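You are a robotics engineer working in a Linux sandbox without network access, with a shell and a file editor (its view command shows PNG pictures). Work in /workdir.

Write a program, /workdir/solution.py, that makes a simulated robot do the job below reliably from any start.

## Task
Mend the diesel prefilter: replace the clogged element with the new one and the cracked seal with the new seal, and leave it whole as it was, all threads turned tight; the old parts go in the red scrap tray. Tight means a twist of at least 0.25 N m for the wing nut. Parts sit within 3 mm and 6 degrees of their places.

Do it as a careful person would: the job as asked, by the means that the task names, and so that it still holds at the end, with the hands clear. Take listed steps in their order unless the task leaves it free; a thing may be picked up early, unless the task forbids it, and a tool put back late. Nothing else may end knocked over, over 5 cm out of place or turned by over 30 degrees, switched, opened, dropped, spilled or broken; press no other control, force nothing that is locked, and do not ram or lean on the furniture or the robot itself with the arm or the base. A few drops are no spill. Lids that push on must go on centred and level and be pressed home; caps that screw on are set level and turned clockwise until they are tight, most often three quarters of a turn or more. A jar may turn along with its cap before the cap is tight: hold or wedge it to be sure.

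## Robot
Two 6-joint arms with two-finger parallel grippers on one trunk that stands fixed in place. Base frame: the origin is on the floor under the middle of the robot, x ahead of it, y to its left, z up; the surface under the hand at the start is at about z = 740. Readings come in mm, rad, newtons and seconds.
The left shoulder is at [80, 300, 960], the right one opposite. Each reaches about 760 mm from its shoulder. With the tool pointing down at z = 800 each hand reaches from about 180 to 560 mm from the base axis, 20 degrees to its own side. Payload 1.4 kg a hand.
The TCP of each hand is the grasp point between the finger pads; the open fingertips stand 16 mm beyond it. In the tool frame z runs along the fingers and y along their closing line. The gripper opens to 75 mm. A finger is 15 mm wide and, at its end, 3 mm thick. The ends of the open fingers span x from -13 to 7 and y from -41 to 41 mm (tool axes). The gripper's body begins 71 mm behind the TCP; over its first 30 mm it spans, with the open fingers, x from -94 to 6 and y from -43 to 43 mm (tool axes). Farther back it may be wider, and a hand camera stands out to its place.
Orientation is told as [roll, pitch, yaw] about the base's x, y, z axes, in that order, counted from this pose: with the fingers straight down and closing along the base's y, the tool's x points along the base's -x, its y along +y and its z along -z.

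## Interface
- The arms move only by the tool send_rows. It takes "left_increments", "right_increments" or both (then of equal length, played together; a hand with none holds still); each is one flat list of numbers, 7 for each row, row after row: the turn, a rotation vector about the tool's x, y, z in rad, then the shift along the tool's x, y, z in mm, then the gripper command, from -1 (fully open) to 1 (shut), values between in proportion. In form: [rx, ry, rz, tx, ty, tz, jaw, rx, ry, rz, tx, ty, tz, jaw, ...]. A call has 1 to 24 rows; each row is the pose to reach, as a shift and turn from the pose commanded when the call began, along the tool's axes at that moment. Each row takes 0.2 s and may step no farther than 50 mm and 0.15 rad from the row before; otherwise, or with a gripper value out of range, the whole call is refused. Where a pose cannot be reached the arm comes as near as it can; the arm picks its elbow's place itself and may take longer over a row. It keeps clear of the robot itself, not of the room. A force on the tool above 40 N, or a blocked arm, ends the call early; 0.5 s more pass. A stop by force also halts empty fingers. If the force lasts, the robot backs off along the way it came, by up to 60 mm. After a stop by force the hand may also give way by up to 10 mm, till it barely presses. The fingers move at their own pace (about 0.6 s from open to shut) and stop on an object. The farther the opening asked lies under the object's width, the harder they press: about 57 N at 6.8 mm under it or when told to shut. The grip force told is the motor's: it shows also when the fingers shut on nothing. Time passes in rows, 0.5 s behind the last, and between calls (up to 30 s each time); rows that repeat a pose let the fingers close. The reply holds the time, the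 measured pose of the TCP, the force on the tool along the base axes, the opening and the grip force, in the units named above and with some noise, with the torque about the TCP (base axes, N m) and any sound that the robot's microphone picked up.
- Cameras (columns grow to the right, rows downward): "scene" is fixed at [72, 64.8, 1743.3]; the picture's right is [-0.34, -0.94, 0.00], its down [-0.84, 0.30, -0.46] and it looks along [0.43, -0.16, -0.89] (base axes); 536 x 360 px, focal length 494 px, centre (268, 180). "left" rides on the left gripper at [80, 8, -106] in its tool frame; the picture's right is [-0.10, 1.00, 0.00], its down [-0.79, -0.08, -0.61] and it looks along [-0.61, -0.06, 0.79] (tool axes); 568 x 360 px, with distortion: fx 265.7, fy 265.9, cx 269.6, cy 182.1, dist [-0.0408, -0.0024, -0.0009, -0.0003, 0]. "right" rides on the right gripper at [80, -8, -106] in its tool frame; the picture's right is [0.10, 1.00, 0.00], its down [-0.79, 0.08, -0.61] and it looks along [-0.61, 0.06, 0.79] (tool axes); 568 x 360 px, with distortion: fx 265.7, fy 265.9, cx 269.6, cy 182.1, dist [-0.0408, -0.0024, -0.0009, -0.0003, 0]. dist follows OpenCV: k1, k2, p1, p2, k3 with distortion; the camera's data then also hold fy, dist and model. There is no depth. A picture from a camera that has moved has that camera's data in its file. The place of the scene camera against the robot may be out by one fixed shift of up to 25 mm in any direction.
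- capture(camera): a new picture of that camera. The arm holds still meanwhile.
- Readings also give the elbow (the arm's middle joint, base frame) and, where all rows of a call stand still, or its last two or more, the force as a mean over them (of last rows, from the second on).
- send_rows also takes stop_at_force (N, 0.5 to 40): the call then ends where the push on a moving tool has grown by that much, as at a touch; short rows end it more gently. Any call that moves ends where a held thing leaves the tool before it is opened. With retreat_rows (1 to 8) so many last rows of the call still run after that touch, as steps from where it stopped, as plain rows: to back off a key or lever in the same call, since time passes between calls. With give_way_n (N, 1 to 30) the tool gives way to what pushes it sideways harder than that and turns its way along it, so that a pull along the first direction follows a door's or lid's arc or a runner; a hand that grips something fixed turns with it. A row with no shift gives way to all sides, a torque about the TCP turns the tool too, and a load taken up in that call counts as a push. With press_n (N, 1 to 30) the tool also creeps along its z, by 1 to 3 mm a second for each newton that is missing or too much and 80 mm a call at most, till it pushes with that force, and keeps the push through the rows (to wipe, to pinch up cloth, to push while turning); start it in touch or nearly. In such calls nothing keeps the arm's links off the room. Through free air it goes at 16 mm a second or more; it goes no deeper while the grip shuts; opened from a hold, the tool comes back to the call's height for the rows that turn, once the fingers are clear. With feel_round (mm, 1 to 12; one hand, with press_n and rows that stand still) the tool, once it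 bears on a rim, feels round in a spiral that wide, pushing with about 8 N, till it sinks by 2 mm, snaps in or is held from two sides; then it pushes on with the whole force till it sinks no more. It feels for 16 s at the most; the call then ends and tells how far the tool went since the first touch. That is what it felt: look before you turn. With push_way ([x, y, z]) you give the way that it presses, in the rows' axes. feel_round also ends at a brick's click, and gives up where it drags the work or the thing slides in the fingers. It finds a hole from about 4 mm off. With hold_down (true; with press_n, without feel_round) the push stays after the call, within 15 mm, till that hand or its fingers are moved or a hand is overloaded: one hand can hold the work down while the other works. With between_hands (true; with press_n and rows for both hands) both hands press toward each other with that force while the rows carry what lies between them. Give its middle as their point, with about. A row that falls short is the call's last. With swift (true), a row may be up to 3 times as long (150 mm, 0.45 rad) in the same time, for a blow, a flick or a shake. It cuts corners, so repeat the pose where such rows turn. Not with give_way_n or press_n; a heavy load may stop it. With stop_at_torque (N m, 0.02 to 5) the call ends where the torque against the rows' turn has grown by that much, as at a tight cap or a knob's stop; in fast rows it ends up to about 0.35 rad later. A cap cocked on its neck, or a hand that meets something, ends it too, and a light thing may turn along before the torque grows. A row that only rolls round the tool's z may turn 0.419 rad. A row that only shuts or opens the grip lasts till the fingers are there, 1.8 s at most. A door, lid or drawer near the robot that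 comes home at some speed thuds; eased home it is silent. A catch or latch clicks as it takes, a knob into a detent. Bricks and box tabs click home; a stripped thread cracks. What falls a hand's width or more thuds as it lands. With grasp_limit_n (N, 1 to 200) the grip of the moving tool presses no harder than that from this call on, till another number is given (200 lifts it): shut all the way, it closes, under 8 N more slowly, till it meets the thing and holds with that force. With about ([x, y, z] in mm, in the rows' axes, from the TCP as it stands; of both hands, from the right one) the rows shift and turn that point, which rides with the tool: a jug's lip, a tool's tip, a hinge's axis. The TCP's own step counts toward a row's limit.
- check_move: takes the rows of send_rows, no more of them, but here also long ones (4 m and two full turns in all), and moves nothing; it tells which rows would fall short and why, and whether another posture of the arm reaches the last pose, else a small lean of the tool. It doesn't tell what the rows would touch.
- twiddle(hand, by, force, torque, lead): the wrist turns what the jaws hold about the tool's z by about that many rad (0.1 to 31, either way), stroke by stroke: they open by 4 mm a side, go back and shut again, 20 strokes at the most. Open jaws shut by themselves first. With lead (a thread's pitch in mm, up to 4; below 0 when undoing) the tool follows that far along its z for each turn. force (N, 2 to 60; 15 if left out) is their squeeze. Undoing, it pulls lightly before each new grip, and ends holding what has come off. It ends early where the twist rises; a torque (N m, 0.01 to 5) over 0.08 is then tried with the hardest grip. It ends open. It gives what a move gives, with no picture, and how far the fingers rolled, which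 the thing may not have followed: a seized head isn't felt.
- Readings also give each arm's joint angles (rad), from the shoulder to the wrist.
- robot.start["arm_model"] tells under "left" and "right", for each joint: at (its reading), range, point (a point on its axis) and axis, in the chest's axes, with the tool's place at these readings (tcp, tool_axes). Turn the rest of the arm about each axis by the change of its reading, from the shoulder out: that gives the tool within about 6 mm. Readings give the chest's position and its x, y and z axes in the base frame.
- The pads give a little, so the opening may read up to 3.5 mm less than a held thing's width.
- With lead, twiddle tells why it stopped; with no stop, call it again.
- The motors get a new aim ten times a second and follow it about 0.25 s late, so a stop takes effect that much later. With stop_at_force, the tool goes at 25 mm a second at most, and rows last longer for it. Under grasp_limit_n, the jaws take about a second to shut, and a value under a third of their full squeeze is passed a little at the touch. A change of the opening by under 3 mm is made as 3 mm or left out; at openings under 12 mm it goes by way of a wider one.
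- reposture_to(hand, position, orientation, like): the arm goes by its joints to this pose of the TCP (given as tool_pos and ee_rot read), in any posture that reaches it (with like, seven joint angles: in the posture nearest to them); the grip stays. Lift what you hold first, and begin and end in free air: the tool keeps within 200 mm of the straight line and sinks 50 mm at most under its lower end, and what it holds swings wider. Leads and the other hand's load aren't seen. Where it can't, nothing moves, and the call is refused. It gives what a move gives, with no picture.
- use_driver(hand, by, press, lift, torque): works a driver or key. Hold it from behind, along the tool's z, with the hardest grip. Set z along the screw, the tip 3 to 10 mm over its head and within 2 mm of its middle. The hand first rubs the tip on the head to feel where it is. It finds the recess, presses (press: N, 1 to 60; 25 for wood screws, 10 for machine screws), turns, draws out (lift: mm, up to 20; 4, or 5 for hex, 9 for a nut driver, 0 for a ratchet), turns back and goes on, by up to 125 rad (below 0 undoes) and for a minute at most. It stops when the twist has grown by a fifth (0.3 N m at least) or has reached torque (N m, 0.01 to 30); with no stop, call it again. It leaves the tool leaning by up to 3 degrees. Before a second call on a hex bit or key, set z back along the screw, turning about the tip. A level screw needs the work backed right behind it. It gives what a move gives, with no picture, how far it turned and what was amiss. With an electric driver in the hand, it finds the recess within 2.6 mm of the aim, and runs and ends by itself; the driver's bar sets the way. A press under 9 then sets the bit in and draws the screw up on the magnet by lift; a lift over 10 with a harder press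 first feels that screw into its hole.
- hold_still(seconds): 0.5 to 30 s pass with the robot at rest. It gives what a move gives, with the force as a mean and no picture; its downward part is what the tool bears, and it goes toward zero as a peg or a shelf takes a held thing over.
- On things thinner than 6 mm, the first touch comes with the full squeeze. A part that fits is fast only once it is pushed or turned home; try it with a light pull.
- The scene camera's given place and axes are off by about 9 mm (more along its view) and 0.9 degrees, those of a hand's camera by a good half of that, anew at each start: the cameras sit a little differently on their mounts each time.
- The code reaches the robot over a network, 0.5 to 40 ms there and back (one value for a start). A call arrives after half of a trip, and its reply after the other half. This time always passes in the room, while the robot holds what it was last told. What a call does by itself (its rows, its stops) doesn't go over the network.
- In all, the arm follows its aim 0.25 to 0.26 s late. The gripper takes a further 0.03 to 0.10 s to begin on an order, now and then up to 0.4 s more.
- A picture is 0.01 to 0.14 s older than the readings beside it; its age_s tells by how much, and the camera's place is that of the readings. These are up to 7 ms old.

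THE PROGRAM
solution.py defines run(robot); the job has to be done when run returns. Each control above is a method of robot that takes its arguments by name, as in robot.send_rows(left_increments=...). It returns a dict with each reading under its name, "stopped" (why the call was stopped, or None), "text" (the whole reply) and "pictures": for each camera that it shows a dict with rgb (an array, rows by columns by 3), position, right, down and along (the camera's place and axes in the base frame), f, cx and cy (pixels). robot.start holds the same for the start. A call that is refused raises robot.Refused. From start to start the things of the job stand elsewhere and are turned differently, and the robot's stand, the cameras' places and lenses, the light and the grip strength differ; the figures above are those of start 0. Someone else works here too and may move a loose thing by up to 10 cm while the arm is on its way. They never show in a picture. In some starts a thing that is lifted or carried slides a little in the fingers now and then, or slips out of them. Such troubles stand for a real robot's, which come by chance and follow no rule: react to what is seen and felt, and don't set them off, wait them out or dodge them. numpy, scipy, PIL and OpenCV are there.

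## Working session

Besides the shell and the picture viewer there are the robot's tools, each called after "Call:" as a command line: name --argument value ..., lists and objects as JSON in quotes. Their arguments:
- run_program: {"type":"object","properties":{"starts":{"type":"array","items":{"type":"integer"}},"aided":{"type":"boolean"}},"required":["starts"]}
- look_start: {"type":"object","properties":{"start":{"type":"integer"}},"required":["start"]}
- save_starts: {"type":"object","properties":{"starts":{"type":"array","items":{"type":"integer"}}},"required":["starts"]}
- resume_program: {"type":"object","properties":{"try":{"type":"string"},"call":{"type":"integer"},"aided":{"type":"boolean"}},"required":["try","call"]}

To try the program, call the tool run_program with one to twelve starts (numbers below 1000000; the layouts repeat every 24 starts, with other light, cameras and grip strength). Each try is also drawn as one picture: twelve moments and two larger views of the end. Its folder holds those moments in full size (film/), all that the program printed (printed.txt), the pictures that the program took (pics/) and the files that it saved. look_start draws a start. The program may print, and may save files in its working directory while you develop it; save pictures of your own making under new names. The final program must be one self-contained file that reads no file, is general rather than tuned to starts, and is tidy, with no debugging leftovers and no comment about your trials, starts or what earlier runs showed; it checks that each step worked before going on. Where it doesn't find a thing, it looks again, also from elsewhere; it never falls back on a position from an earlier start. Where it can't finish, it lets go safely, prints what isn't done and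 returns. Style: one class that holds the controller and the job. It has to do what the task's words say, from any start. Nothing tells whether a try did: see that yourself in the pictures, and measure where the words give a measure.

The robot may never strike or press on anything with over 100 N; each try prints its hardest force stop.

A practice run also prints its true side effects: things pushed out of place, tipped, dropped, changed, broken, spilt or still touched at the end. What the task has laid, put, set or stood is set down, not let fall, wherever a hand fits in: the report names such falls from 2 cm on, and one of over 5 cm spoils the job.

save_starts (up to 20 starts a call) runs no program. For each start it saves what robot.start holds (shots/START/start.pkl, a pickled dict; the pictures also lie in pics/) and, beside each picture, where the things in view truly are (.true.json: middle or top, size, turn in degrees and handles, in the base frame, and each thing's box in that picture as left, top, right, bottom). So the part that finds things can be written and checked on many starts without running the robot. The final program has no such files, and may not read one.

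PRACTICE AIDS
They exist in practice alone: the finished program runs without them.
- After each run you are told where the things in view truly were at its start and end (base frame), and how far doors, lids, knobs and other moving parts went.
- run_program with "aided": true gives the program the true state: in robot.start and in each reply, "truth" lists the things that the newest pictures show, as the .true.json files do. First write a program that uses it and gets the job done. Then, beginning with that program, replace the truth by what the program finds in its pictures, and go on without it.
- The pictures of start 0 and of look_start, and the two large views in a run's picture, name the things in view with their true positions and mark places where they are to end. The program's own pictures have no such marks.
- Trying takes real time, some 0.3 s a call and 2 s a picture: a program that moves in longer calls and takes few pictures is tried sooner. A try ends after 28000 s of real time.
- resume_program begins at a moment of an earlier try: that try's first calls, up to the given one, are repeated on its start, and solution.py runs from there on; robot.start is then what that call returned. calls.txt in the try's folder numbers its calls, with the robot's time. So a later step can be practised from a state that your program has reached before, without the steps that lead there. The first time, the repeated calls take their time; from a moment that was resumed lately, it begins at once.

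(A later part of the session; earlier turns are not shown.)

```bash
cd /workdir && cat src/40_vision.py
```

```text
    # ------------------------------------------------------------ seeing

    def look(self, arm):
        """A picture of this arm's camera, its colours set by the wood of the bench."""
        picture = self.robot.capture(camera=arm.name)["pictures"][arm.name]
        image = cv2.GaussianBlur(np.asarray(picture["rgb"], np.float32), (0, 0), 0.6)
        red, blue = self.tints(image)
        wood = (red > 0.12) & (red < 0.5) & (blue < -0.2) & (blue > -0.7) & (image[..., 0] > 60)
        if wood.mean() > 0.05:
            arm.gain = np.float32([163, 125, 86]) / np.median(image[wood], axis=0)
        image = image * arm.gain
        red, blue = self.tints(image)
        view = SimpleNamespace(arm=arm, lens=picture, image=np.dstack([image, 25 * red - 50 * blue]), colours=None,
                               joints=arm.joints, play=arm.play, slack=arm.slack,
                               opening=float(self.read(arm, "opening")))
        view.clear = self.clear_of_fingers(view)
        return view

    @staticmethod
    def tints(image):
        logs = np.log(image + 10)
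        return logs[..., 0] - logs[..., 1], logs[..., 2] - logs[..., 1]

    def colours(self, view):
        """For each colour and pixel: 1 where it is that colour, -1 where not, 0 where unknown."""
        if view.colours is None:
            red, blue = self.tints(view.image)
            light = view.image[..., :3].mean(2)
            grey = (0.24 - np.hypot(red - 0.02, blue + 0.02)) / 0.06
            wood = np.minimum((1 - np.hypot((red - 0.29) / 0.2, (blue + 0.38) / 0.2)) / 0.25,
                              (light - 55) / 15)
            maps = np.clip([
                wood, grey, np.minimum(grey, (light - 125) / 25), (62 - light) / 15,
                np.minimum(red - 0.58, blue + 0.38) / 0.1,
                np.minimum((blue - 0.25) / 0.1, (light - 42) / 10),
                np.minimum(-0.15 - red, -0.15 - blue) / 0.1,
                (-0.62 - blue) / 0.08], -1, 1)
            maps = np.array([cv2.GaussianBlur(layer, (0, 0), 1.0) for layer in maps])
            view.colours = np.pad(maps * view.clear, ((0, 0), (1, 1), (1, 1)))
        return view.colours

    def view_tool(self, view):
        return self.true_pose(view.arm, view.arm.errors, view.joints + view.slack, view.play)

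    def camera(self, view):
        return self.view_tool(view) @ view.arm.mount @ step(view.arm.errors[MOUNT])

    @staticmethod
    def project(view, points):
        """Pixels of points given in the camera's axes."""
        lens = view.lens
        depth = np.maximum(points[..., 2], 0.6 * np.hypot(points[..., 0], points[..., 1]) + 1e-6)
        x, y = points[..., 0] / depth, points[..., 1] / depth
        k1, k2, p1, p2, k3 = lens["dist"]
        square = x * x + y * y
        scale = 1 + square * (k1 + square * (k2 + square * k3))
        column = lens["f"] * (x * scale + 2 * p1 * x * y + p2 * (square + 2 * x * x))
        row = lens["fy"] * (y * scale + 2 * p2 * x * y + p1 * (square + 2 * y * y))
        return np.stack([column + lens["cx"] - 0.5, row + lens["cy"] - 0.5], -1)

    def clear_of_fingers(self, view):
        """The pixels that the gripper leaves free."""
        to_camera = np.linalg.inv(view.arm.mount @ step(view.arm.errors[MOUNT]))
        finger = np.r_[[(7, 31, -73), (7, 25, -55)], FINGER_OUTLINE, [(-90, 2, -71)]]
        outlines = [(finger + Y * view.opening / 2) * (1, side, 1) for side in (1, -1)]
        outlines.append([(7, -62, -69), (7, 62, -69), (7, 62, -130), (7, -62, -130)])
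        covered = np.zeros(view.image.shape[:2], np.uint8)
        for outline in outlines:
            pixels = self.project(view, carry(to_camera, outline))
            cv2.fillPoly(covered, [np.round(pixels).astype(np.int32)], 1)
        covered[[0, -1]] = covered[:, [0, -1]] = 1
        return cv2.dilate(covered, np.ones((7, 7), np.uint8)) == 0

    def in_sight(self, view, points, but=()):
        """Which points the camera sees past the fingers and past the known things."""
        camera = self.camera(view)
        pixels = self.project(view, carry(np.linalg.inv(camera), points))
        pixels = np.clip(np.round(pixels), 0, np.array(view.clear.shape[::-1]) - 1).astype(int)
        seen = view.clear[pixels[:, 1], pixels[:, 0]]
        things = dict(self.things)
        if view.arm.load:
            things[view.arm.load] = self.view_tool(view) @ view.arm.hold
        for name, pose in things.items():
            if name not in but:
                local = carry(np.linalg.inv(pose), np.r_[points, [camera[:3, 3]]])
                for solid in SHAPES[name].cylinders:
                    seen &= ~behind(local[:-1], local[-1], solid, 1.5) | self.touches(local[:-1], solid)
                    seen &= ~behind(local[:-1], local[-1], solid, -0.7)
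        return seen

    @staticmethod
    def touches(points, solid):
        x, y, radius, foot, top = solid
        return ((np.hypot(points[:, 0] - x, points[:, 1] - y) < radius + 2)
                & (points[:, 2] > foot - 2) & (points[:, 2] < top + 2))

    def visible_edges(self, view, name, pose):
        """A thing's edges that this view can show, in the thing's axes."""
        eye = carry(np.linalg.inv(pose), self.camera(view)[:3, 3])[0]
        edges = SHAPES[name].edges(eye)
        seen = self.in_sight(view, carry(pose, edges[:, :3]), but=[name])
        for solid in SHAPES[name].cylinders:
            seen &= ~behind(edges[:, :3], eye, solid, -0.7)
        return edges[seen]

    def trace(self, view, relative, edges, reach):
        """Search across each edge. Returns the pixels found, their normals, and which count."""
        pixels = self.project(view, carry(relative, edges[:, :3]))
        along = unit(self.project(view, carry(relative, edges[:, :3] + 0.1 * edges[:, 3:6]))
                     - pixels)
        normals = along[:, ::-1] * (-1, 1)
        offsets = np.arange(-reach - 1, reach + 1.01, 0.25)
        across = pixels[:, None] + offsets[:, None] * normals[:, None]
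        profile = sum(cv2.remap(view.image, np.float32(across + k * along[:, None]), None,
                                cv2.INTER_LINEAR, borderMode=cv2.BORDER_REPLICATE)
                      for k in (-1, 0, 1)) / 3
        slope, offsets = (profile[:, 6:] - profile[:, :-6]) / 1.5, offsets[3:-3]
        strength = np.where(edges[:, 6:].any(1)[:, None], (slope * edges[:, None, 6:]).sum(2),
                            np.linalg.norm(slope, axis=2) / np.sqrt(3))
        before, at, after = strength[:, :-2], strength[:, 1:-1], strength[:, 2:]
        merit = at * (at >= before) * (at >= after) * np.exp(-0.5 * (offsets[1:-1] / reach) ** 2)
        best = np.arange(len(edges)), merit.argmax(1)
        fine = (before - after)[best] / (2 * (before - 2 * at + after)[best] - 1e-9)
        found = offsets[1:-1][best[1]] + 0.25 * np.clip(fine, -1, 1)
        return pixels + found[:, None] * normals, normals, merit[best] > 3

    def align(self, views, edges_of, expected, doubt, start=None, reaches=(5, 3, 2, 1.5)):
        """Fit a pose to the edges in the views, given where it is expected and how surely.

        Returns the pose, the share and number of edges that match, and what the pictures
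        alone tell: an information matrix and their pull away from the fitted pose.
        """
        pose, prior = expected if start is None else start, np.linalg.inv(doubt)
        for reach in reaches:
            misses, slopes, found = [np.zeros(0)], [np.zeros((0, 6))], [np.zeros(0, bool)]
            for view in views:
                edges = edges_of(view, pose)
                if len(edges):
                    relative = np.linalg.inv(self.camera(view)) @ pose
                    pixels, normals, good = self.trace(view, relative, edges, reach)
                    trials = relative @ step(np.r_[np.zeros((1, 6)), 1e-4 * np.eye(6)])
                    miss = ((self.project(view, carry(trials, edges[:, :3])) - pixels)
                            * normals).sum(2)
                    misses.append(miss[0])
                    slopes.append((miss[1:] - miss[0]).T / 1e-4)
                    found.append(good)
            miss, slope, found = map(np.concatenate, (misses, slopes, found))
            change, back = np.zeros(6), gap(pose, expected)
            for scale in np.geomspace(reach, reach / 4, 6):
                weight = 1.5 * found / (1 + ((miss + slope @ change) / scale) ** 2)
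                information = slope.T @ (slope * weight[:, None])
                change = np.linalg.solve(information + prior,
                                         prior @ back - slope.T @ (weight * miss))
            pose, miss = pose @ step(change), miss + slope @ change
        matched = found & (np.abs(miss) < 0.9)
        return SimpleNamespace(pose=pose, share=matched.sum() / max(len(miss), 1),
                               count=matched.sum(), information=information,
                               pull=-slope.T @ (weight * miss))

    def likeness(self, views, patches, poses):
        """How well the colours in the views suit each pose, from -1 to 1."""
        total = np.zeros(len(poses))
        for view, first in product(views, range(0, len(poses), 4000)):
            relative = np.linalg.inv(self.camera(view)) @ poses[first:first + 4000]
            points = carry(relative, patches[:, :3])
            normals = patches[:, 3:6] @ np.swapaxes(relative[:, :3, :3], 1, 2)
            maps = self.colours(view)
            pixels = np.clip(self.project(view, points) + 1.5, 0,
                             np.array(maps.shape[:0:-1]) - 1).astype(int)
            slant = (normals * unit(points)).sum(2)
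            weights = patches[:, 7] * np.where(patches[:, 8] == BESIDE, abs(slant) < 0.27, slant <= 0)
            values = maps[patches[:, 6].astype(int), pixels[..., 1], pixels[..., 0]]
            total[first:first + 4000] += (values * weights).sum(1) / np.abs(weights).sum(1)
        return total / len(views)

    def home_in(self, views, patches, pose, doubt):
        """The pose near this one that suits the colours best, by narrowing random trials."""
        mean, cloud, prior = np.zeros(6), doubt, np.linalg.inv(doubt)
        for _ in range(7):
            trials = mean + self.random.normal(size=(600, 6)) @ np.linalg.cholesky(cloud).T
            trials[0] = mean
            merit = (self.likeness(views, patches, pose @ step(trials))
                     - 0.004 * ((trials @ prior) * trials).sum(1))
            best = trials[np.argsort(-merit)[:30]]
            mean, cloud = best[:10].mean(0), np.cov(best.T) + 0.002 * doubt
        return pose @ step(mean)

    # ------------------------------------------------------------ calibrating

    def sight_fingers(self, view):
        """Measure from the open fingers how the camera sits on the hand."""
        arm, tool, edges = view.arm, self.view_tool(view), finger_edges(view.opening)
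        swings = gap(np.eye(4), arm.mount @ step(np.diag(ERROR_SIZES[MOUNT]))
                     @ np.linalg.inv(arm.mount))
        starts = [(0, 0, 0)] if arm.finger_sightings else product((-1.2, 0, 1.2), repeat=3)
        fits = [self.align([view], lambda *_: edges, tool, swings.T @ swings,
                           tool @ step(np.array(start) @ swings[:3]), (12, 7, 4, 2, 1.5))
                for start in starts]
        fit = max(fits, key=lambda fit: fit.share)
        if fit.share > 0.7:
            arm.finger_sightings.append(self.sighting(view, fit, spread(0.1, 0.001)))
            self.calibrate(arm)
            view.clear = self.clear_of_fingers(view)

    def sighting(self, view, fit, slack):
        """What a fit tells about the arm: a pose seen from the camera, and its weight."""
        doubt = np.linalg.inv(fit.information + np.linalg.inv(spread(30, 0.3)))
        seen = np.linalg.inv(self.camera(view)) @ fit.pose
        return SimpleNamespace(joints=view.joints, play=view.play, seen=seen,
                               bias=doubt @ fit.pull,
                               weight=np.linalg.inv(np.linalg.cholesky(doubt + slack)))

    def head_miss(self, arm, errors, joints, play, seen):
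        """How far from its place the head appears with these errors."""
        camera = self.true_pose(arm, errors, joints, play) @ arm.mount @ step(errors[MOUNT])
        return gap(self.things["head"], camera @ seen)

    def calibrate(self, arm):
        """Estimate the arm's errors from all sightings of the head and of the fingers."""
        def stacked(sightings, field):
            return np.array([getattr(sighting, field) for sighting in sightings])

        def misses(errors):
            rows = [gap(np.eye(4), arm.mount @ step(errors[MOUNT]) @ sighting.seen)
                    for sighting in arm.finger_sightings]
            if arm.sightings:
                rows += list(self.head_miss(arm, errors, *(
                    stacked(arm.sightings, field) for field in ("joints", "play", "seen"))))
            return np.einsum("nij,nj->ni", weights, rows + biases)

        everything = arm.finger_sightings + arm.sightings
        weights, biases = stacked(everything, "weight"), stacked(everything, "bias")
        for attempt in range(3):
            miss = misses(arm.errors)
            trust = np.repeat(1 / (1 + (miss ** 2).sum(1) / 20 * (attempt > 0)), 6)
            slope = np.transpose([(misses(arm.errors + 1e-3 * nudge) - miss).ravel() / 1e-3
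                                  for nudge in np.diag(ERROR_SIZES)])
            doubt = np.linalg.inv(slope.T @ (slope * trust[:, None]) + np.eye(30))
            pull = slope.T @ (trust * miss.ravel()) + (arm.errors - USUAL_ERRORS) / ERROR_SIZES
            arm.errors = arm.errors - ERROR_SIZES * (doubt @ pull)
        arm.doubt = doubt * np.outer(ERROR_SIZES, ERROR_SIZES)

    def sight_head(self, view, stack=("head",)):
        """Fix the camera's place by the filter's head, and by parts that sit centred on it."""
        arm, head = view.arm, self.things["head"]

        def edges_of(view, pose):
            known = dict(self.things)
            moved = pose @ np.linalg.inv(head)
            self.things = {name: moved @ place for name, place in known.items()}
            edges = [self.visible_edges(view, name, self.things[name])
                     + SEATS.get(name, 0) * np.eye(10)[2] for name in stack]
            self.things = known
            return np.concatenate(edges)

        seen = np.linalg.inv(self.camera(view)) @ head
        joints = view.joints + view.slack
        by_errors = np.transpose([self.head_miss(arm, arm.errors + nudge, joints, view.play, seen)
                                  for nudge in 1e-5 * np.eye(30)]) / 1e-5
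        by_slack = self.head_miss(arm, arm.errors, joints + np.diag(JOINT_SLACK), view.play, seen).T
        doubt = by_errors @ arm.doubt @ by_errors.T + 6 * by_slack @ by_slack.T + spread(0.3, 0.001)
        start = head
        if np.trace(doubt[:3, :3]) > 4 ** 2:
            patches = np.concatenate([SHAPES[name].patches + SEATS.get(name, 0) * np.eye(9)[2]
                                      for name in stack])
            start = self.home_in([view], patches, head, doubt)
        fit = self.align([view], edges_of, head, doubt, start, (7, 5, 3, 2, 1.5))
        if fit.share < 0.6 or fit.count < 45:
            return False
        sighting = self.sighting(view, fit, by_slack @ by_slack.T)
        arm.sightings.append(sighting)
        self.calibrate(arm)
        miss = self.head_miss(arm, arm.errors, view.joints, view.play, sighting.seen)
        miss = sighting.weight.T @ sighting.weight @ (miss + sighting.bias)
        view.slack = -JOINT_SLACK * (by_slack.T @ miss)
        if view.joints is arm.joints:
            arm.slack = view.slack
        return True

    def find_head(self, view):
        """Search a view for the whole filter. Returns its likeness and pose."""
        patches = np.concatenate([SHAPES[name].patches + SEATS.get(name, 0) * np.eye(9)[2]
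                                  for name in ("head", "bowl", "nut")])
        ports = patches[np.isin(patches[:, 6], (BLUE, RED))][::4]
        places = grid(np.arange(180, 680, 7), np.arange(-520, 520, 7), [BENCH])
        poses = (shifted(places)[:, None] @ turned(Z, np.arange(30) * np.pi / 15)).reshape(-1, 4, 4)
        poses = poses[np.argsort(-self.likeness([view], ports * (1, 1, 1, 0, 0, 0, 1, 1), poses))[:12000]]
        merit = self.likeness([view], patches, poses)
        pose = self.home_in([view], patches, poses[merit.argmax()], spread(8, (0.05, 0.05, 0.1)))
        return self.likeness([view], patches, pose[None])[0], pose

    def seat(self, name):
        return self.things["head"] @ shifted(SEATS[name] * Z)
```

```bash
cd /workdir && cat dev/mk dev/rec.py dev/x1.py dev/lg.py dev/v1.py
```

```text
#!/bin/bash
cd /workdir; cat src/[1-8]*.py dev/rec.py $(for f in "$@"; do echo dev/$f; done) > solution.py; python3 -m py_compile solution.py

# ---- development only
import pickle, time, copy, traceback, os
np.set_printoptions(precision=2, suppress=True, linewidth=170)
class Rec:
    def __init__(s, robot):
        s.r = robot; s.start = robot.start; s.Refused = robot.Refused; s.log = [('start', {}, robot.start)]; s.n = 0; s.truth = {}; s.job = None; s.states = {}
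        s.take(robot.start)
    def take(s, o):
        for t in o.get('truth') or []: s.truth[t['name']] = t
    def __getattr__(s, name):
        def f(**k):
            if s.job is not None: s.states[s.n] = snapshot(s.job)
            o = getattr(s.r, name)(**k); s.n += 1; s.log.append((name, k, o)); s.take(o); return o
        return f
    def save(s):
        s.states[s.n] = snapshot(s.job)
        pickle.dump(dict(log=s.log, states=s.states, n=s.n), open('log.pkl', 'wb'))
def snapshot(job):
    d = {k: copy.copy(v) for k, v in vars(job).items() if k not in ('robot', 'reading', 'arms', 'random')}
    d['arms'] = [SimpleNamespace(**{k: copy.copy(v) if isinstance(v, (list, dict)) else v for k, v in vars(a).items()}) for a in job.arms]
    d['reading'] = job.reading; d['random'] = copy.deepcopy(job.random)
    return d
def restore(state, robot, cls=None):
    job = object.__new__(cls or PrefilterMender); vars(job).update(copy.deepcopy(state)); job.robot = robot
    for a in job.arms:
        if not hasattr(a, 'goal'): a.goal = a.joints
    return job
def begin(robot, run=None, call=None, cls=None):
    rec = Rec(robot)
    if run:
        D = pickle.load(open(f'/workdir/runs/{run}/log.pkl', 'rb')); job = restore(D['states'][call], rec, cls); rec.n = call
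        for c in D['log'][:len(D['log']) - (D['n'] - call)]: rec.take(c[2])
    else: job = (cls or PrefilterMender)(rec)
    rec.job = job
    return job
def show(job, arm, tag=''):
    l = job.reading; h = arm.name; T = job.tool(arm); rel = T[:3, 3] - (job.things['head'][:3, 3] if 'head' in job.things else 0)
    extra = [x for x in l['text'].split('\n') if not x.startswith(('left_', 'right_', 'chest', 'left joints', 'right joints', 'clock', 'stopped', 'stops so'))]
    lag = job.goal_tool(arm)[:3, 3] - T[:3, 3]
    print(job.robot.n, tag, f"t={l['clock']}", 'rel', rel.round(1), 'lag', lag.round(1), 'hd %.0f' % np.degrees(wrap(bearing(T[:3, 1]) - np.pi / 2)), 'F', l[h + '_force'], 'Tz', l[h + '_wrist_torque'][2], 'open', l[h + '_opening'], l[h + '_finger_force'], (l['stopped'] or '')[:110], extra or '')
def tr(job, *names):
    for n in names:
        t = job.robot.truth.get(n)
        if t: print('     ', n, t['centre'], 'yaw', t['yaw'], 'tilt', t['tilt'], t['foot_top_z'], t['size'])
def setup(job, arms=None, n=6):
    views = []
    for arm in job.arms:
        job.glide(arm, shifted(Z * 50) @ job.tool(arm), 35)
        job.send(arm, job.paced(arm, job.solve(arm, tool_pose([300, arm.side * 190, 1060], -arm.side * 0.75, 0.3))[0], 40)); job.jaws(arm, OPEN, 1)
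        v = job.look(arm); t = time.time(); job.sight_fingers(v); t1 = time.time(); m, pose = job.find_head(v); views.append((m, pose, v))
        print(arm.name, 'fingers', len(arm.finger_sightings), arm.errors[MOUNT][:3], 'head %.2f' % m, pose[:3, 3], 'times %.1f %.1f' % (t1 - t, time.time() - t1))
    m, pose, _ = max(views, key=lambda x: x[0])
    job.things['head'] = frame(Z * bearing(pose[:3, 0]), [*pose[:2, 3], BENCH])
    for k in ('bowl', 'nut'): job.things[k] = job.seat(k)
    for m, _, v in views: print(job.sight_head(v, ('head', 'bowl')))
    for arm in job.arms: job.send(arm, job.paced(arm, job.solve(arm, tool_pose([270, arm.side * 440, 1000], arm.side * .3, 0.2))[0], 45))
    H = job.things['head'][:3, 3]
    for arm in arms or job.arms:
        az = bearing(H - arm.shoulder)
        for yaw, tilt, back, up in [(0, .4, 50, 260), (0, .75, 100, 200), (1.0, .35, 30, 230), (1.6, 0, -10, 200), (0, .15, 0, 200), (-1.0, .35, 30, 230), (-1.6, 0, -10, 200)][:n + 1]:
            for extra in np.arange(0, .8, .1):
                T = shifted(H + 80 * Z) @ turned(Z, az) @ turned(Y, -extra) @ turned(Z, yaw) @ tool_pose([-back, 0, up - 80 + 60 * extra], 0, tilt)
                q, room = job.solve(arm, T)
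                if room > .1: break
            job.send(arm, job.paced(arm, q, 40)); job.jaws(arm, OPEN, 1)
            v = job.look(arm); before = job.tool(arm); t = time.time(); job.sight_fingers(v); ok = job.sight_head(v, ('head', 'bowl'))
            ok or print(arm.name, yaw, 'FAILED')
        print(np.abs((arm.errors - USUAL_ERRORS) / ERROR_SIZES).max().round(1), end=' ')
        job.send(arm, job.paced(arm, job.solve(arm, [tool_pose(H + [-80, arm.side * 60, 260], az, .3), tool_pose([270, arm.side * 440, 1000], arm.side * .3, 0.2)])[0], 45))
def go(job, arm, *poses, pace=40): 
    q, room = job.solve(arm, np.array(poses)); assert room.min() > 0.0, room
    s = job.send(arm, job.paced(arm, q, pace)); job.trim(arm); return s
def sweep(job, arm, by, rise=0, **k):
    H = job.things['head']; T = job.goal_tool(arm); f = np.linspace(0, 1, int(abs(by) / .1) + 2)[1:]
    P = H @ frame(np.outer(f * by, Z), np.outer(f * rise, Z)) @ np.linalg.inv(H) @ T
    q, room = job.solve(arm, P); assert room.min() > 0, room
    return job.send(arm, q, **k)
def at(job, p, hd, tilt): return tool_pose(np.r_[p[:2], BENCH + p[2]], hd, tilt)
def views(job, arm, p, hd, tag, head=False, opts=((0, .1, 0, 35), (0, .6, 45, 25), (1.2, .3, 25, 40))):
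    for yaw, tilt, back, up in opts:
        T = shifted(np.r_[p[:2], BENCH + p[2]]) @ turned(Z, hd + yaw) @ tool_pose([-back, 0, up], 0, tilt)
        job.glide(arm, T, 35, rest=1); v = job.look(arm); print(job.robot.n, 'view', tag, job.sight_head(v) if head else '')
def tpos(job, n):
    t = job.robot.truth[n]; H = job.things['head']; c = np.round(H[:2, 3] / 50) * 50
    return carry(H, [*(t['centre'][:2] - c), sum(t['foot_top_z']) / 2 - BENCH])[0] - BENCH * Z
import sys,pickle,glob; sys.path.insert(0,'/workdir/dev')
src=''.join(open(f).read() for f in sorted(glob.glob('/workdir/src/[1-8]*.py')))+open('/workdir/dev/rec.py').read()
open('/tmp/cur_sol.py','w').write(src); sys.path.insert(0,'/tmp')
from cur_sol import *
from mont import mont
class Run:
    def __init__(s,name):
        s.D=pickle.load(open(glob.glob(f'/workdir/runs/{name}*/log.pkl')[0],'rb')); s.n0=s.D['n']-len(s.D['log'])+1
    def call(s,n): return s.D['log'][n-s.n0]
    def job(s,n): return restore(s.D['states'][n],None)
    def caps(s): return [n for n in range(s.n0+1,s.D['n']+1) if s.call(n)[0]=='capture']
    def truth(s,n):
        t={}
        for m in range(s.n0,n+1):
            for x in s.call(m)[2].get('truth') or []: t[x['name']]=x
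        return t
    def view(s,n,after=True):
        j=s.job(n if after else n-1); name,k,o=s.call(n); j.robot=SimpleNamespace(capture=lambda **k:o)
        return j,j.look(j.arms[HANDS.index(k['camera'])])
def up(v,s): return cv2.resize(np.clip(np.asarray(v.lens['rgb'],np.float32)*v.arm.gain,0,255).astype(np.uint8),None,fx=s,fy=s,interpolation=cv2.INTER_CUBIC)
def px(j,v,P): return j.project(v,carry(np.linalg.inv(j.camera(v)),P))
def dots(im,uv,s,col=(0,255,0),r=1):
    for u in np.atleast_2d(uv):
        if np.all(np.abs(u)<2000): cv2.circle(im,tuple(np.round(((u+.5)*s-.5)*16).astype(int).tolist()),int(r*16),col,-1,cv2.LINE_AA,4)
def crop(im,c,s,w,h=None,tag=None):
    h=h or w; c=np.ravel(c)
    M=np.float32([[1,0,-round(c[0]*s-w/2)],[0,1,-round(c[1]*s-h/2)]]); im=np.ascontiguousarray(cv2.warpAffine(im,M,(w,h))[::-1,::-1])
    if tag is not None: cv2.putText(im,str(tag),(3,13),0,.45,(0,0,0),3); cv2.putText(im,str(tag),(3,13),0,.45,(255,255,0),1)
    return im
def sheet(ims,cols=4): mont(ims,'/tmp/m.png',cols,rot=False)
def ray(j,v,uv):
    p=v.lens; K=np.array([[p['f'],0,p['cx']-.5],[0,p['fy'],p['cy']-.5],[0,0,1]])
    n=cv2.undistortPoints(np.asarray(uv,float).reshape(-1,1,2),K,np.array(p['dist'],float)).reshape(-1,2); C=j.camera(v)
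    return C[:3,3],np.c_[n,np.ones(len(n))]@C[:3,:3].T
def rectify(j,v,origin,ex,ey,w,h,s):
    g=grid(np.arange(h*s),np.arange(w*s)); P=np.asarray(origin,float)+np.outer(g[:,1]/s,ex)+np.outer(g[:,0]/s,ey)
    return cv2.remap(up(v,1),np.float32(px(j,v,P)).reshape(int(h*s),int(w*s),2),None,cv2.INTER_CUBIC)
TN={'new seal':'new seal','new element':'new element','collar':'element collar','bowl':'filter bowl','nut':'wing nut','old element':'clogged element','old seal':'cracked seal','rest':'seal rest','tray':'red scrap tray','leaflet':'leaflet'}
HT={'new seal':6,'old seal':6,'new element':60,'old element':60,'collar':19,'bowl':92,'nut':23,'rest':12,'tray':30,'leaflet':265}
def tpose(j,t,name,fc=None):
    t=t[TN[name]]; H=j.things['head']; c=np.round(H[:2,3]/50)*50 if fc is None else np.array(fc[:2])
    return H@frame(Z*np.radians(t['yaw']+90),[*(t['centre'][:2]-c),sum(t['foot_top_z'])/2-BENCH-HT[name]/2])
# fit parts from truth start, show overlays and mean residuals
import sys; sys.path.insert(0,'/workdir/dev')
from lg import *
ims=[]
for run,ns,name in [('011',(91,93,95),'nut'),('032',(388,),'nut'),('036',(453,),'nut'),('012',(141,143),'collar'),('033',(337,353),'collar'),('012',(174,),'old seal'),('029',(240,),'new seal'),('029',(240,),'rest'),('012',(169,),'old element'),('032',(307,315),'new element'),('032',(363,368),'bowl'),('011',(118,120),'bowl'),('037_start107',(72,),'tray')]:
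    r=Run(run)
    for n in ns:
        n=min(r.caps(),key=lambda m:abs(m-n)+50*(r.call(m)[1]['camera']=='left')*(name!='tray'))
        j,v=r.view(n); t=r.truth(n); P=tpose(j,t,name,t['filter bowl']['centre'] if name=='tray' else None); j.things={'head':j.things['head']}
        f=j.align([v],lambda v,p:j.visible_edges(v,name,p),P,spread((4,4,1),(.02,.02,.1)))
        E=j.visible_edges(v,name,f.pose); rel=np.linalg.inv(j.camera(v))@f.pose; pix,nor,good=j.trace(v,rel,E,2); uv=px(j,v,carry(f.pose,E[:,:3])); res=((pix-uv)*nor).sum(1)
        print(run,n,name,'share %.2f'%f.share,f.count,'like %.2f'%j.likeness([v],SHAPES[name].patches,f.pose[None])[0],gap(P,f.pose)[:3],np.degrees(gap(P,f.pose)[3:]),'res %.2f'%np.median(res[good]))
        c=carry(P,[0,0,HT[name]/2]); d=np.linalg.norm(c-j.camera(v)[:3,3]); s=d/266*300/{'nut':60,'collar':55,'bowl':130,'tray':280}.get(name,90)
        im=up(v,s); ok=good&(abs(res)<.9); dots(im,uv[ok],s,(0,255,255),1.2); dots(im,uv[~ok],s,(255,0,255),1.2)
        ims.append(crop(im,px(j,v,c),s,300,tag=f'{run}/{n}'))
sheet(ims,5)
```

```bash
cd /workdir; for e in e7 e10 e11 e13; do echo "#### $e"; cat dev/$e.py; done
```

```text
#### e7
def run(robot):
    job = begin(robot, '006_start16', 54)
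    try:
        R, L = job.arms; HP = job.things['head']; H = HP[:3, 3]; h = H[:2]
        go(job, L, tool_pose(H + [-40, 190, 170], -1.35, 0.7))
        T = HP @ tool_pose([0, 0, 205], 0, 0.2)
        go(job, R, shifted([-50, -50, 20]) @ T, T); job.jaws(R, OPEN, 1)
        print(job.sight_head(job.look(R), ('head', 'bowl')))
        hd = 0; az = .5
        job.width = 60
        job.glide(R, HP @ tool_pose([0, 0, 168], hd, .2), 10); job.jaws(R, 56)
        def rows(hds, z): return job.solve(R, HP @ tool_pose([0, 0, z], np.array(hds), .2))[0]
        for i in range(14):
            z = 168 + .625 * i
            hds = np.r_[[hd] * 3, np.linspace(hd, az + 1.57, 11)[1:], [az + 1.57] * 2, np.linspace(az + 1.57, az - 1.57, 10)[1:]]
            w = [56] + [41] * 13 + [56] * 10
            if i == 13: hds = hds[:14]; w = w[:14]
            job.send(R, rows(hds, z), w, swift=True); show(job, R, 'stroke'); hd = az - 1.57
            if i in (0, 1, 2, 6, 11, 12, 13): job.look(L); tr(job, 'wing nut')
        job.glide(R, shifted(Z * 35) @ job.goal_tool(R)); show(job, R, 'pull'); job.look(R); tr(job, 'wing nut')
        del job.things['nut']
        go(job, R, at(job, [300, -40, 205], 1.0, .2)); job.glide(R, at(job, [300, -40, 35], 1.0, .2), 35); job.look(R); tr(job, 'wing nut')
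        job.glide(R, at(job, [300, -40, 16], 1.0, .2), 6); show(job, R, 'nut down'); job.jaws(R, OPEN); job.glide(R, at(job, [300, -40, 70], 1.0, .2)); views(job, R, [300, -40, 23], 1.0, 'nut'); tr(job, 'wing nut')
        # bowl
        go(job, R, at(job, [300, -60, 220], az, .3), at(job, [*h, 210], az, .3)); job.jaws(R, OPEN, 1); job.sight_head(job.look(R), ('head', 'bowl'))
        job.glide(R, at(job, [*h, 130], az, .3), 15); show(job, R, 'at bowl'); job.jaws(R, 0, grasp_limit_n=25); show(job, R, 'shut'); job.look(R); job.look(L)
        del job.things['bowl']
        for z in (140, 155, 250): job.glide(R, at(job, [*h, z], az, .3), 10); show(job, R, 'bowl up'); job.look(R); job.look(L); tr(job, 'filter bowl', 'element collar')
        go(job, R, at(job, [270, -190, 250], az, .3)); job.glide(R, at(job, [270, -190, 90], az, .3), 35); job.glide(R, at(job, [270, -190, 70], az, .3), 6); show(job, R, 'bowl down')
        job.jaws(R, OPEN); job.glide(R, at(job, [270, -190, 140], az, .3)); views(job, R, [270, -190, 92], az, 'bowl'); tr(job, 'filter bowl')
        go(job, R, at(job, [300, -150, 220], az, .3), at(job, [*h, 210], az, .3)); views(job, R, [*h, 161], az, 'collar on', True); job.look(L)
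        # collar
        job.glide(R, at(job, [*h, 190], az, .3), 25); job.glide(R, at(job, [*h, 143], az, .3), 10); show(job, R, 'at collar'); job.jaws(R, 0, grasp_limit_n=20); show(job, R, 'shut'); job.look(R); job.look(L)
        for z in (153, 168, 215): job.glide(R, at(job, [*h, z], az, .3), 10); show(job, R, 'collar up'); job.look(R); job.look(L); tr(job, 'element collar', 'clogged element')
        go(job, R, at(job, [290, -115, 215], az, .3)); job.glide(R, at(job, [290, -115, 40], az, .3), 35); job.glide(R, at(job, [290, -115, 17], az, .3), 6); show(job, R, 'collar down')
        job.jaws(R, 55); job.glide(R, at(job, [290, -115, 60], az, .3)); job.jaws(R, OPEN); views(job, R, [290, -115, 25], az, 'collar', opts=((0, .1, 0, 35), (0, .6, 45, 25), (-.7, .3, 25, 40))); tr(job, 'element collar')
        go(job, R, at(job, [300, -110, 220], az, .3), at(job, [*h, 210], az, .3)); views(job, R, [*h, 161], az, 'element on', True); job.look(L)
        # element
        job.glide(R, at(job, [*h, 190], az, .3), 25); job.glide(R, at(job, [*h, 112], az, .3), 10); show(job, R, 'at element'); job.jaws(R, 0, grasp_limit_n=20); show(job, R, 'shut'); job.look(R); job.look(L)
        for z in (122, 137, 160, 230): job.glide(R, at(job, [*h, z], az, .3), 10); show(job, R, 'element up'); job.look(R); job.look(L); tr(job, 'clogged element')
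        go(job, R, at(job, [470, -240, 230], 0, .3)); job.glide(R, at(job, [470, -240, 70], 0, .3), 35); job.glide(R, at(job, [470, -240, 45], 0, .3), 6); show(job, R, 'element down')
        job.jaws(R, OPEN); job.glide(R, at(job, [470, -240, 110], 0, .3)); views(job, R, [470, -240, 60], 0, 'old element', opts=((0, .1, 0, 35), (0, .6, 45, 25))); tr(job, 'clogged element')
        go(job, R, at(job, [420, -220, 220], az, .3), at(job, [*h, 210], az, .3)); views(job, R, [*h, 161], az, 'seal on', True, opts=((0, .1, 0, 35), (0, .4, 45, 0), (0, .3, 50, -70), (0, .3, 50, 35), (1.2, -.2, 0, 40))); job.look(L)
    finally: job.robot.save()
#### e10
def run(robot):
    job = begin(robot, '012_start16', 176)
    try:
        R, L = job.arms; HP = job.things['head']; H = HP[:3, 3]; h = H[:2]; az = .5
        hd = az + 1.3; t = -.25
        def wall(p, z, b, lean=.65): return shifted([*p[:2], BENCH + z]) @ turned(Z, b) @ shifted(-25.7 * X) @ turned(Y, -lean) @ tool_pose([0, 0, 12.5], np.pi / 2)
        go(job, L, tool_pose(H + [40, 260, 150], -1.7, 0.7))
        job.glide(R, at(job, [*h, 60], hd, t), 10); job.settle(R, at(job, [*h, 60], hd, t), 1)
        job.jaws(R, 0, grasp_limit_n=40); T0 = job.tool(R); job.glide(R, shifted(Z * 30) @ T0, 15)
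        job.settle(R, shifted(17 * Z) @ T0, .6); job.glide(R, shifted(11 * Z) @ T0); job.jaws(R, OPEN); job.look(R); tr(job, 'cracked seal')
        job.glide(R, at(job, [*h, 190], hd, t), 30); job.jaws(R, 15); go(job, R, wall(h, 180, az)); job.glide(R, wall(h, 90, az), 30); job.trim(R); print(job.sight_head(job.look(R)))
        W = wall(h, 63.3, az); job.settle(R, W @ shifted(-12 * Z), .7); show(job, R, 'above')
        job.glide(R, W, 5); show(job, R, 'down'); job.look(R); job.jaws(R, 0, grasp_limit_n=25); show(job, R, 'wall'); job.look(R); job.look(L); tr(job, 'cracked seal')
        for z in (90, 185): job.glide(R, wall(h, z, az), 15); show(job, R, 'up'); job.look(R); job.look(L); tr(job, 'cracked seal')
        p = [500, -340]; go(job, R, wall(p, 180, -.5)); job.glide(R, wall(p, 30, -.5), 35); job.look(R); tr(job, 'cracked seal'); job.glide(R, wall(p, 8, -.5), 10); show(job, R, 'seal down')
        job.jaws(R, 15); job.glide(R, wall(p, 8, -.5) @ shifted(-20 * Z)); job.glide(R, wall(p, 160, -.5), 35); job.look(R); tr(job, 'cracked seal')
        p = tpos(job, 'new seal')[:2]; b = .75; W = wall(p, 15, b)
        go(job, R, wall(p, 160, b)); job.glide(R, W @ shifted(-20 * Z), 35); job.settle(R, W @ shifted(-20 * Z), 1); job.look(R); job.glide(R, W, 8); job.look(R); job.jaws(R, 0); show(job, R, 'new wall'); job.look(R); tr(job, 'new seal', 'seal rest')
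        job.glide(R, wall(p, 185, b), 35); go(job, R, wall(h, 185, az)); job.look(R); tr(job, 'new seal')
        if job.read(R, 'opening') < 2: return
        job.glide(R, wall(h, 80, az), 20); job.trim(R); job.look(R); tr(job, 'new seal')
        d = tpos(job, 'new seal') + BENCH * Z - (job.tool(R) @ np.linalg.inv(wall([0, 0], -BENCH, az)))[:3, 3]; print(d); p = h - d[:2]
        job.settle(R, wall(p, 70 - d[2], az), .6); job.glide(R, wall(p, 61 - d[2], az), 5); show(job, R, 'laid'); job.look(R); tr(job, 'new seal')
        job.jaws(R, 13); job.glide(R, job.tool(R) @ shifted(-25 * Z)); job.look(R); tr(job, 'new seal'); job.glide(R, wall(h, 180, az), 35); job.jaws(R, OPEN); go(job, R, at(job, [*h, 195], hd, t)); job.glide(R, at(job, [*h, 95], hd, t)); job.trim(R); job.look(R); job.look(L); tr(job, 'new seal')
        job.glide(R, at(job, [*h, 70], hd, t), 10); job.settle(R, at(job, [*h, 70], hd, t), .7); job.jaws(R, 0, grasp_limit_n=40); show(job, R, 'diam')
        for z in (62, 54, 46, 38): job.glide(R, at(job, [*h, z], hd, t), 10, rest=2); show(job, R, 'press'); job.look(R); tr(job, 'new seal')
        job.glide(R, job.tool(R)); job.jaws(R, OPEN); job.glide(R, at(job, [*h, 105], hd, t)); job.look(R); job.look(L); tr(job, 'new seal'); job.glide(R, at(job, [*h, 200], hd, t))
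    finally: job.robot.save()
#### e11
def run(robot):
    job = begin(robot, '027_start16', 225)
    try:
        R, L = job.arms; HP = job.things['head']; H = HP[:3, 3]; h = H[:2]; az = .5
        hd = az + 1.3; t = -.25
        def wall(p, z, b): return shifted([*p[:2], BENCH + z]) @ turned(Z, b) @ shifted(-25.7 * X) @ tool_pose([0, 0, 0], np.pi / 2, -.33) @ shifted([3.5, 0, -14])
        job.glide(R, at(job, [350, -267, 160], 0, .1), 35); job.look(R)
        e = tpos(job, 'clogged element')[:2]; job.jaws(R, OPEN); go(job, R, at(job, [*e, 120], -.2, .2)); job.glide(R, at(job, [*e, 50], -.2, .2), 15); job.jaws(R, 0, grasp_limit_n=25); job.glide(R, at(job, [*e, 80], -.2, .2)); job.glide(R, at(job, [430, -480, 80], -.5, .2)); job.glide(R, at(job, [430, -480, 48], -.5, .2), 10); job.jaws(R, OPEN); job.glide(R, at(job, [430, -480, 160], -.5, .2)); job.jaws(R, 15)
        p = tpos(job, 'new seal')[:2]; b = -1.3; W = wall(p, 15, b)
        go(job, R, wall(p, 160, b)); job.glide(R, W @ shifted(-20 * Z), 20); job.settle(R, W @ shifted(-20 * Z), 1); job.look(R); job.glide(R, shifted(-4 * Z) @ W, 8); job.look(R); job.jaws(R, 0); show(job, R, 'new wall'); job.look(R); tr(job, 'new seal', 'seal rest')
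        job.glide(R, wall(p, 185, b), 35); go(job, R, wall(h, 185, az)); job.look(R); tr(job, 'new seal')
        if job.read(R, 'opening') < 2: return
        job.glide(R, wall(h, 80, az), 20); job.trim(R); job.look(R); tr(job, 'new seal')
        d = tpos(job, 'new seal') + BENCH * Z - (job.tool(R) @ np.linalg.inv(wall([0, 0], -BENCH, az)))[:3, 3]; print(d); p = h - d[:2]
        job.settle(R, wall(p, 70 - d[2], az), .6); job.glide(R, wall(p, 62 - d[2], az), 5); show(job, R, 'laid'); job.look(R); tr(job, 'new seal')
        job.jaws(R, 13); job.glide(R, job.tool(R) @ shifted(-25 * Z)); job.look(R); tr(job, 'new seal'); job.glide(R, wall(h, 180, az), 35); job.jaws(R, OPEN); go(job, R, at(job, [*h, 195], hd, t)); job.glide(R, at(job, [*h, 95], hd, t)); job.trim(R); job.look(R); job.look(L); tr(job, 'new seal')
        print(job.sight_head(job.look(R)))
        job.jaws(R, 49); P = shifted([*h, BENCH + 72]) @ tool_pose([0, 0, 0], hd, t) @ shifted([1, 0, -16]); job.settle(R, P, .6, point=(-1, 0, 16)); show(job, R, 'above')
        for z in (64, 58, 50, 42, 34, 26, 18): job.glide(R, shifted((z - 72) * Z) @ P, 10, rest=2); show(job, R, 'press'); job.look(R); tr(job, 'new seal')
        job.glide(R, P); job.jaws(R, OPEN); job.glide(R, at(job, [*h, 105], hd, t)); job.look(R); job.look(L); tr(job, 'new seal'); job.glide(R, at(job, [*h, 200], hd, t))
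    finally: job.robot.save()
#### e13
def run(robot):
    job = begin(robot, '029_start16', 266)
    try:
        R, L = job.arms; HP = job.things['head']; H = HP[:3, 3]; h = H[:2]; az = .5
        t = -.33; tip = np.array([-6.5, 0, 16])
        for hd in (az + 1.3, az - 1.3):
            P = shifted([*h, BENCH + 76]) @ tool_pose([0, 0, 0], hd, t) @ shifted(-tip); job.jaws(R, 48.5); job.glide(R, P); job.trim(R); job.sight_head(job.look(R)); job.settle(R, P, .6, point=tip); show(job, R, 'above')
            job.glide(R, shifted(-16 * Z) @ P, 8); show(job, R, 'touch')
            for f in (8, 16, 28):
                job.send(R, np.tile(R.goal, (12, 1)), press_n=f, push_way=(-P[2, :3]).tolist()); show(job, R, 'press'); job.look(R); tr(job, 'new seal')
            job.glide(R, P); job.jaws(R, OPEN); job.look(R); job.look(L); tr(job, 'new seal'); job.glide(R, at(job, [*h, 200], hd, t)); go(job, R, at(job, [*h, 200], az - 1.3, t))
    finally: job.robot.save()
```

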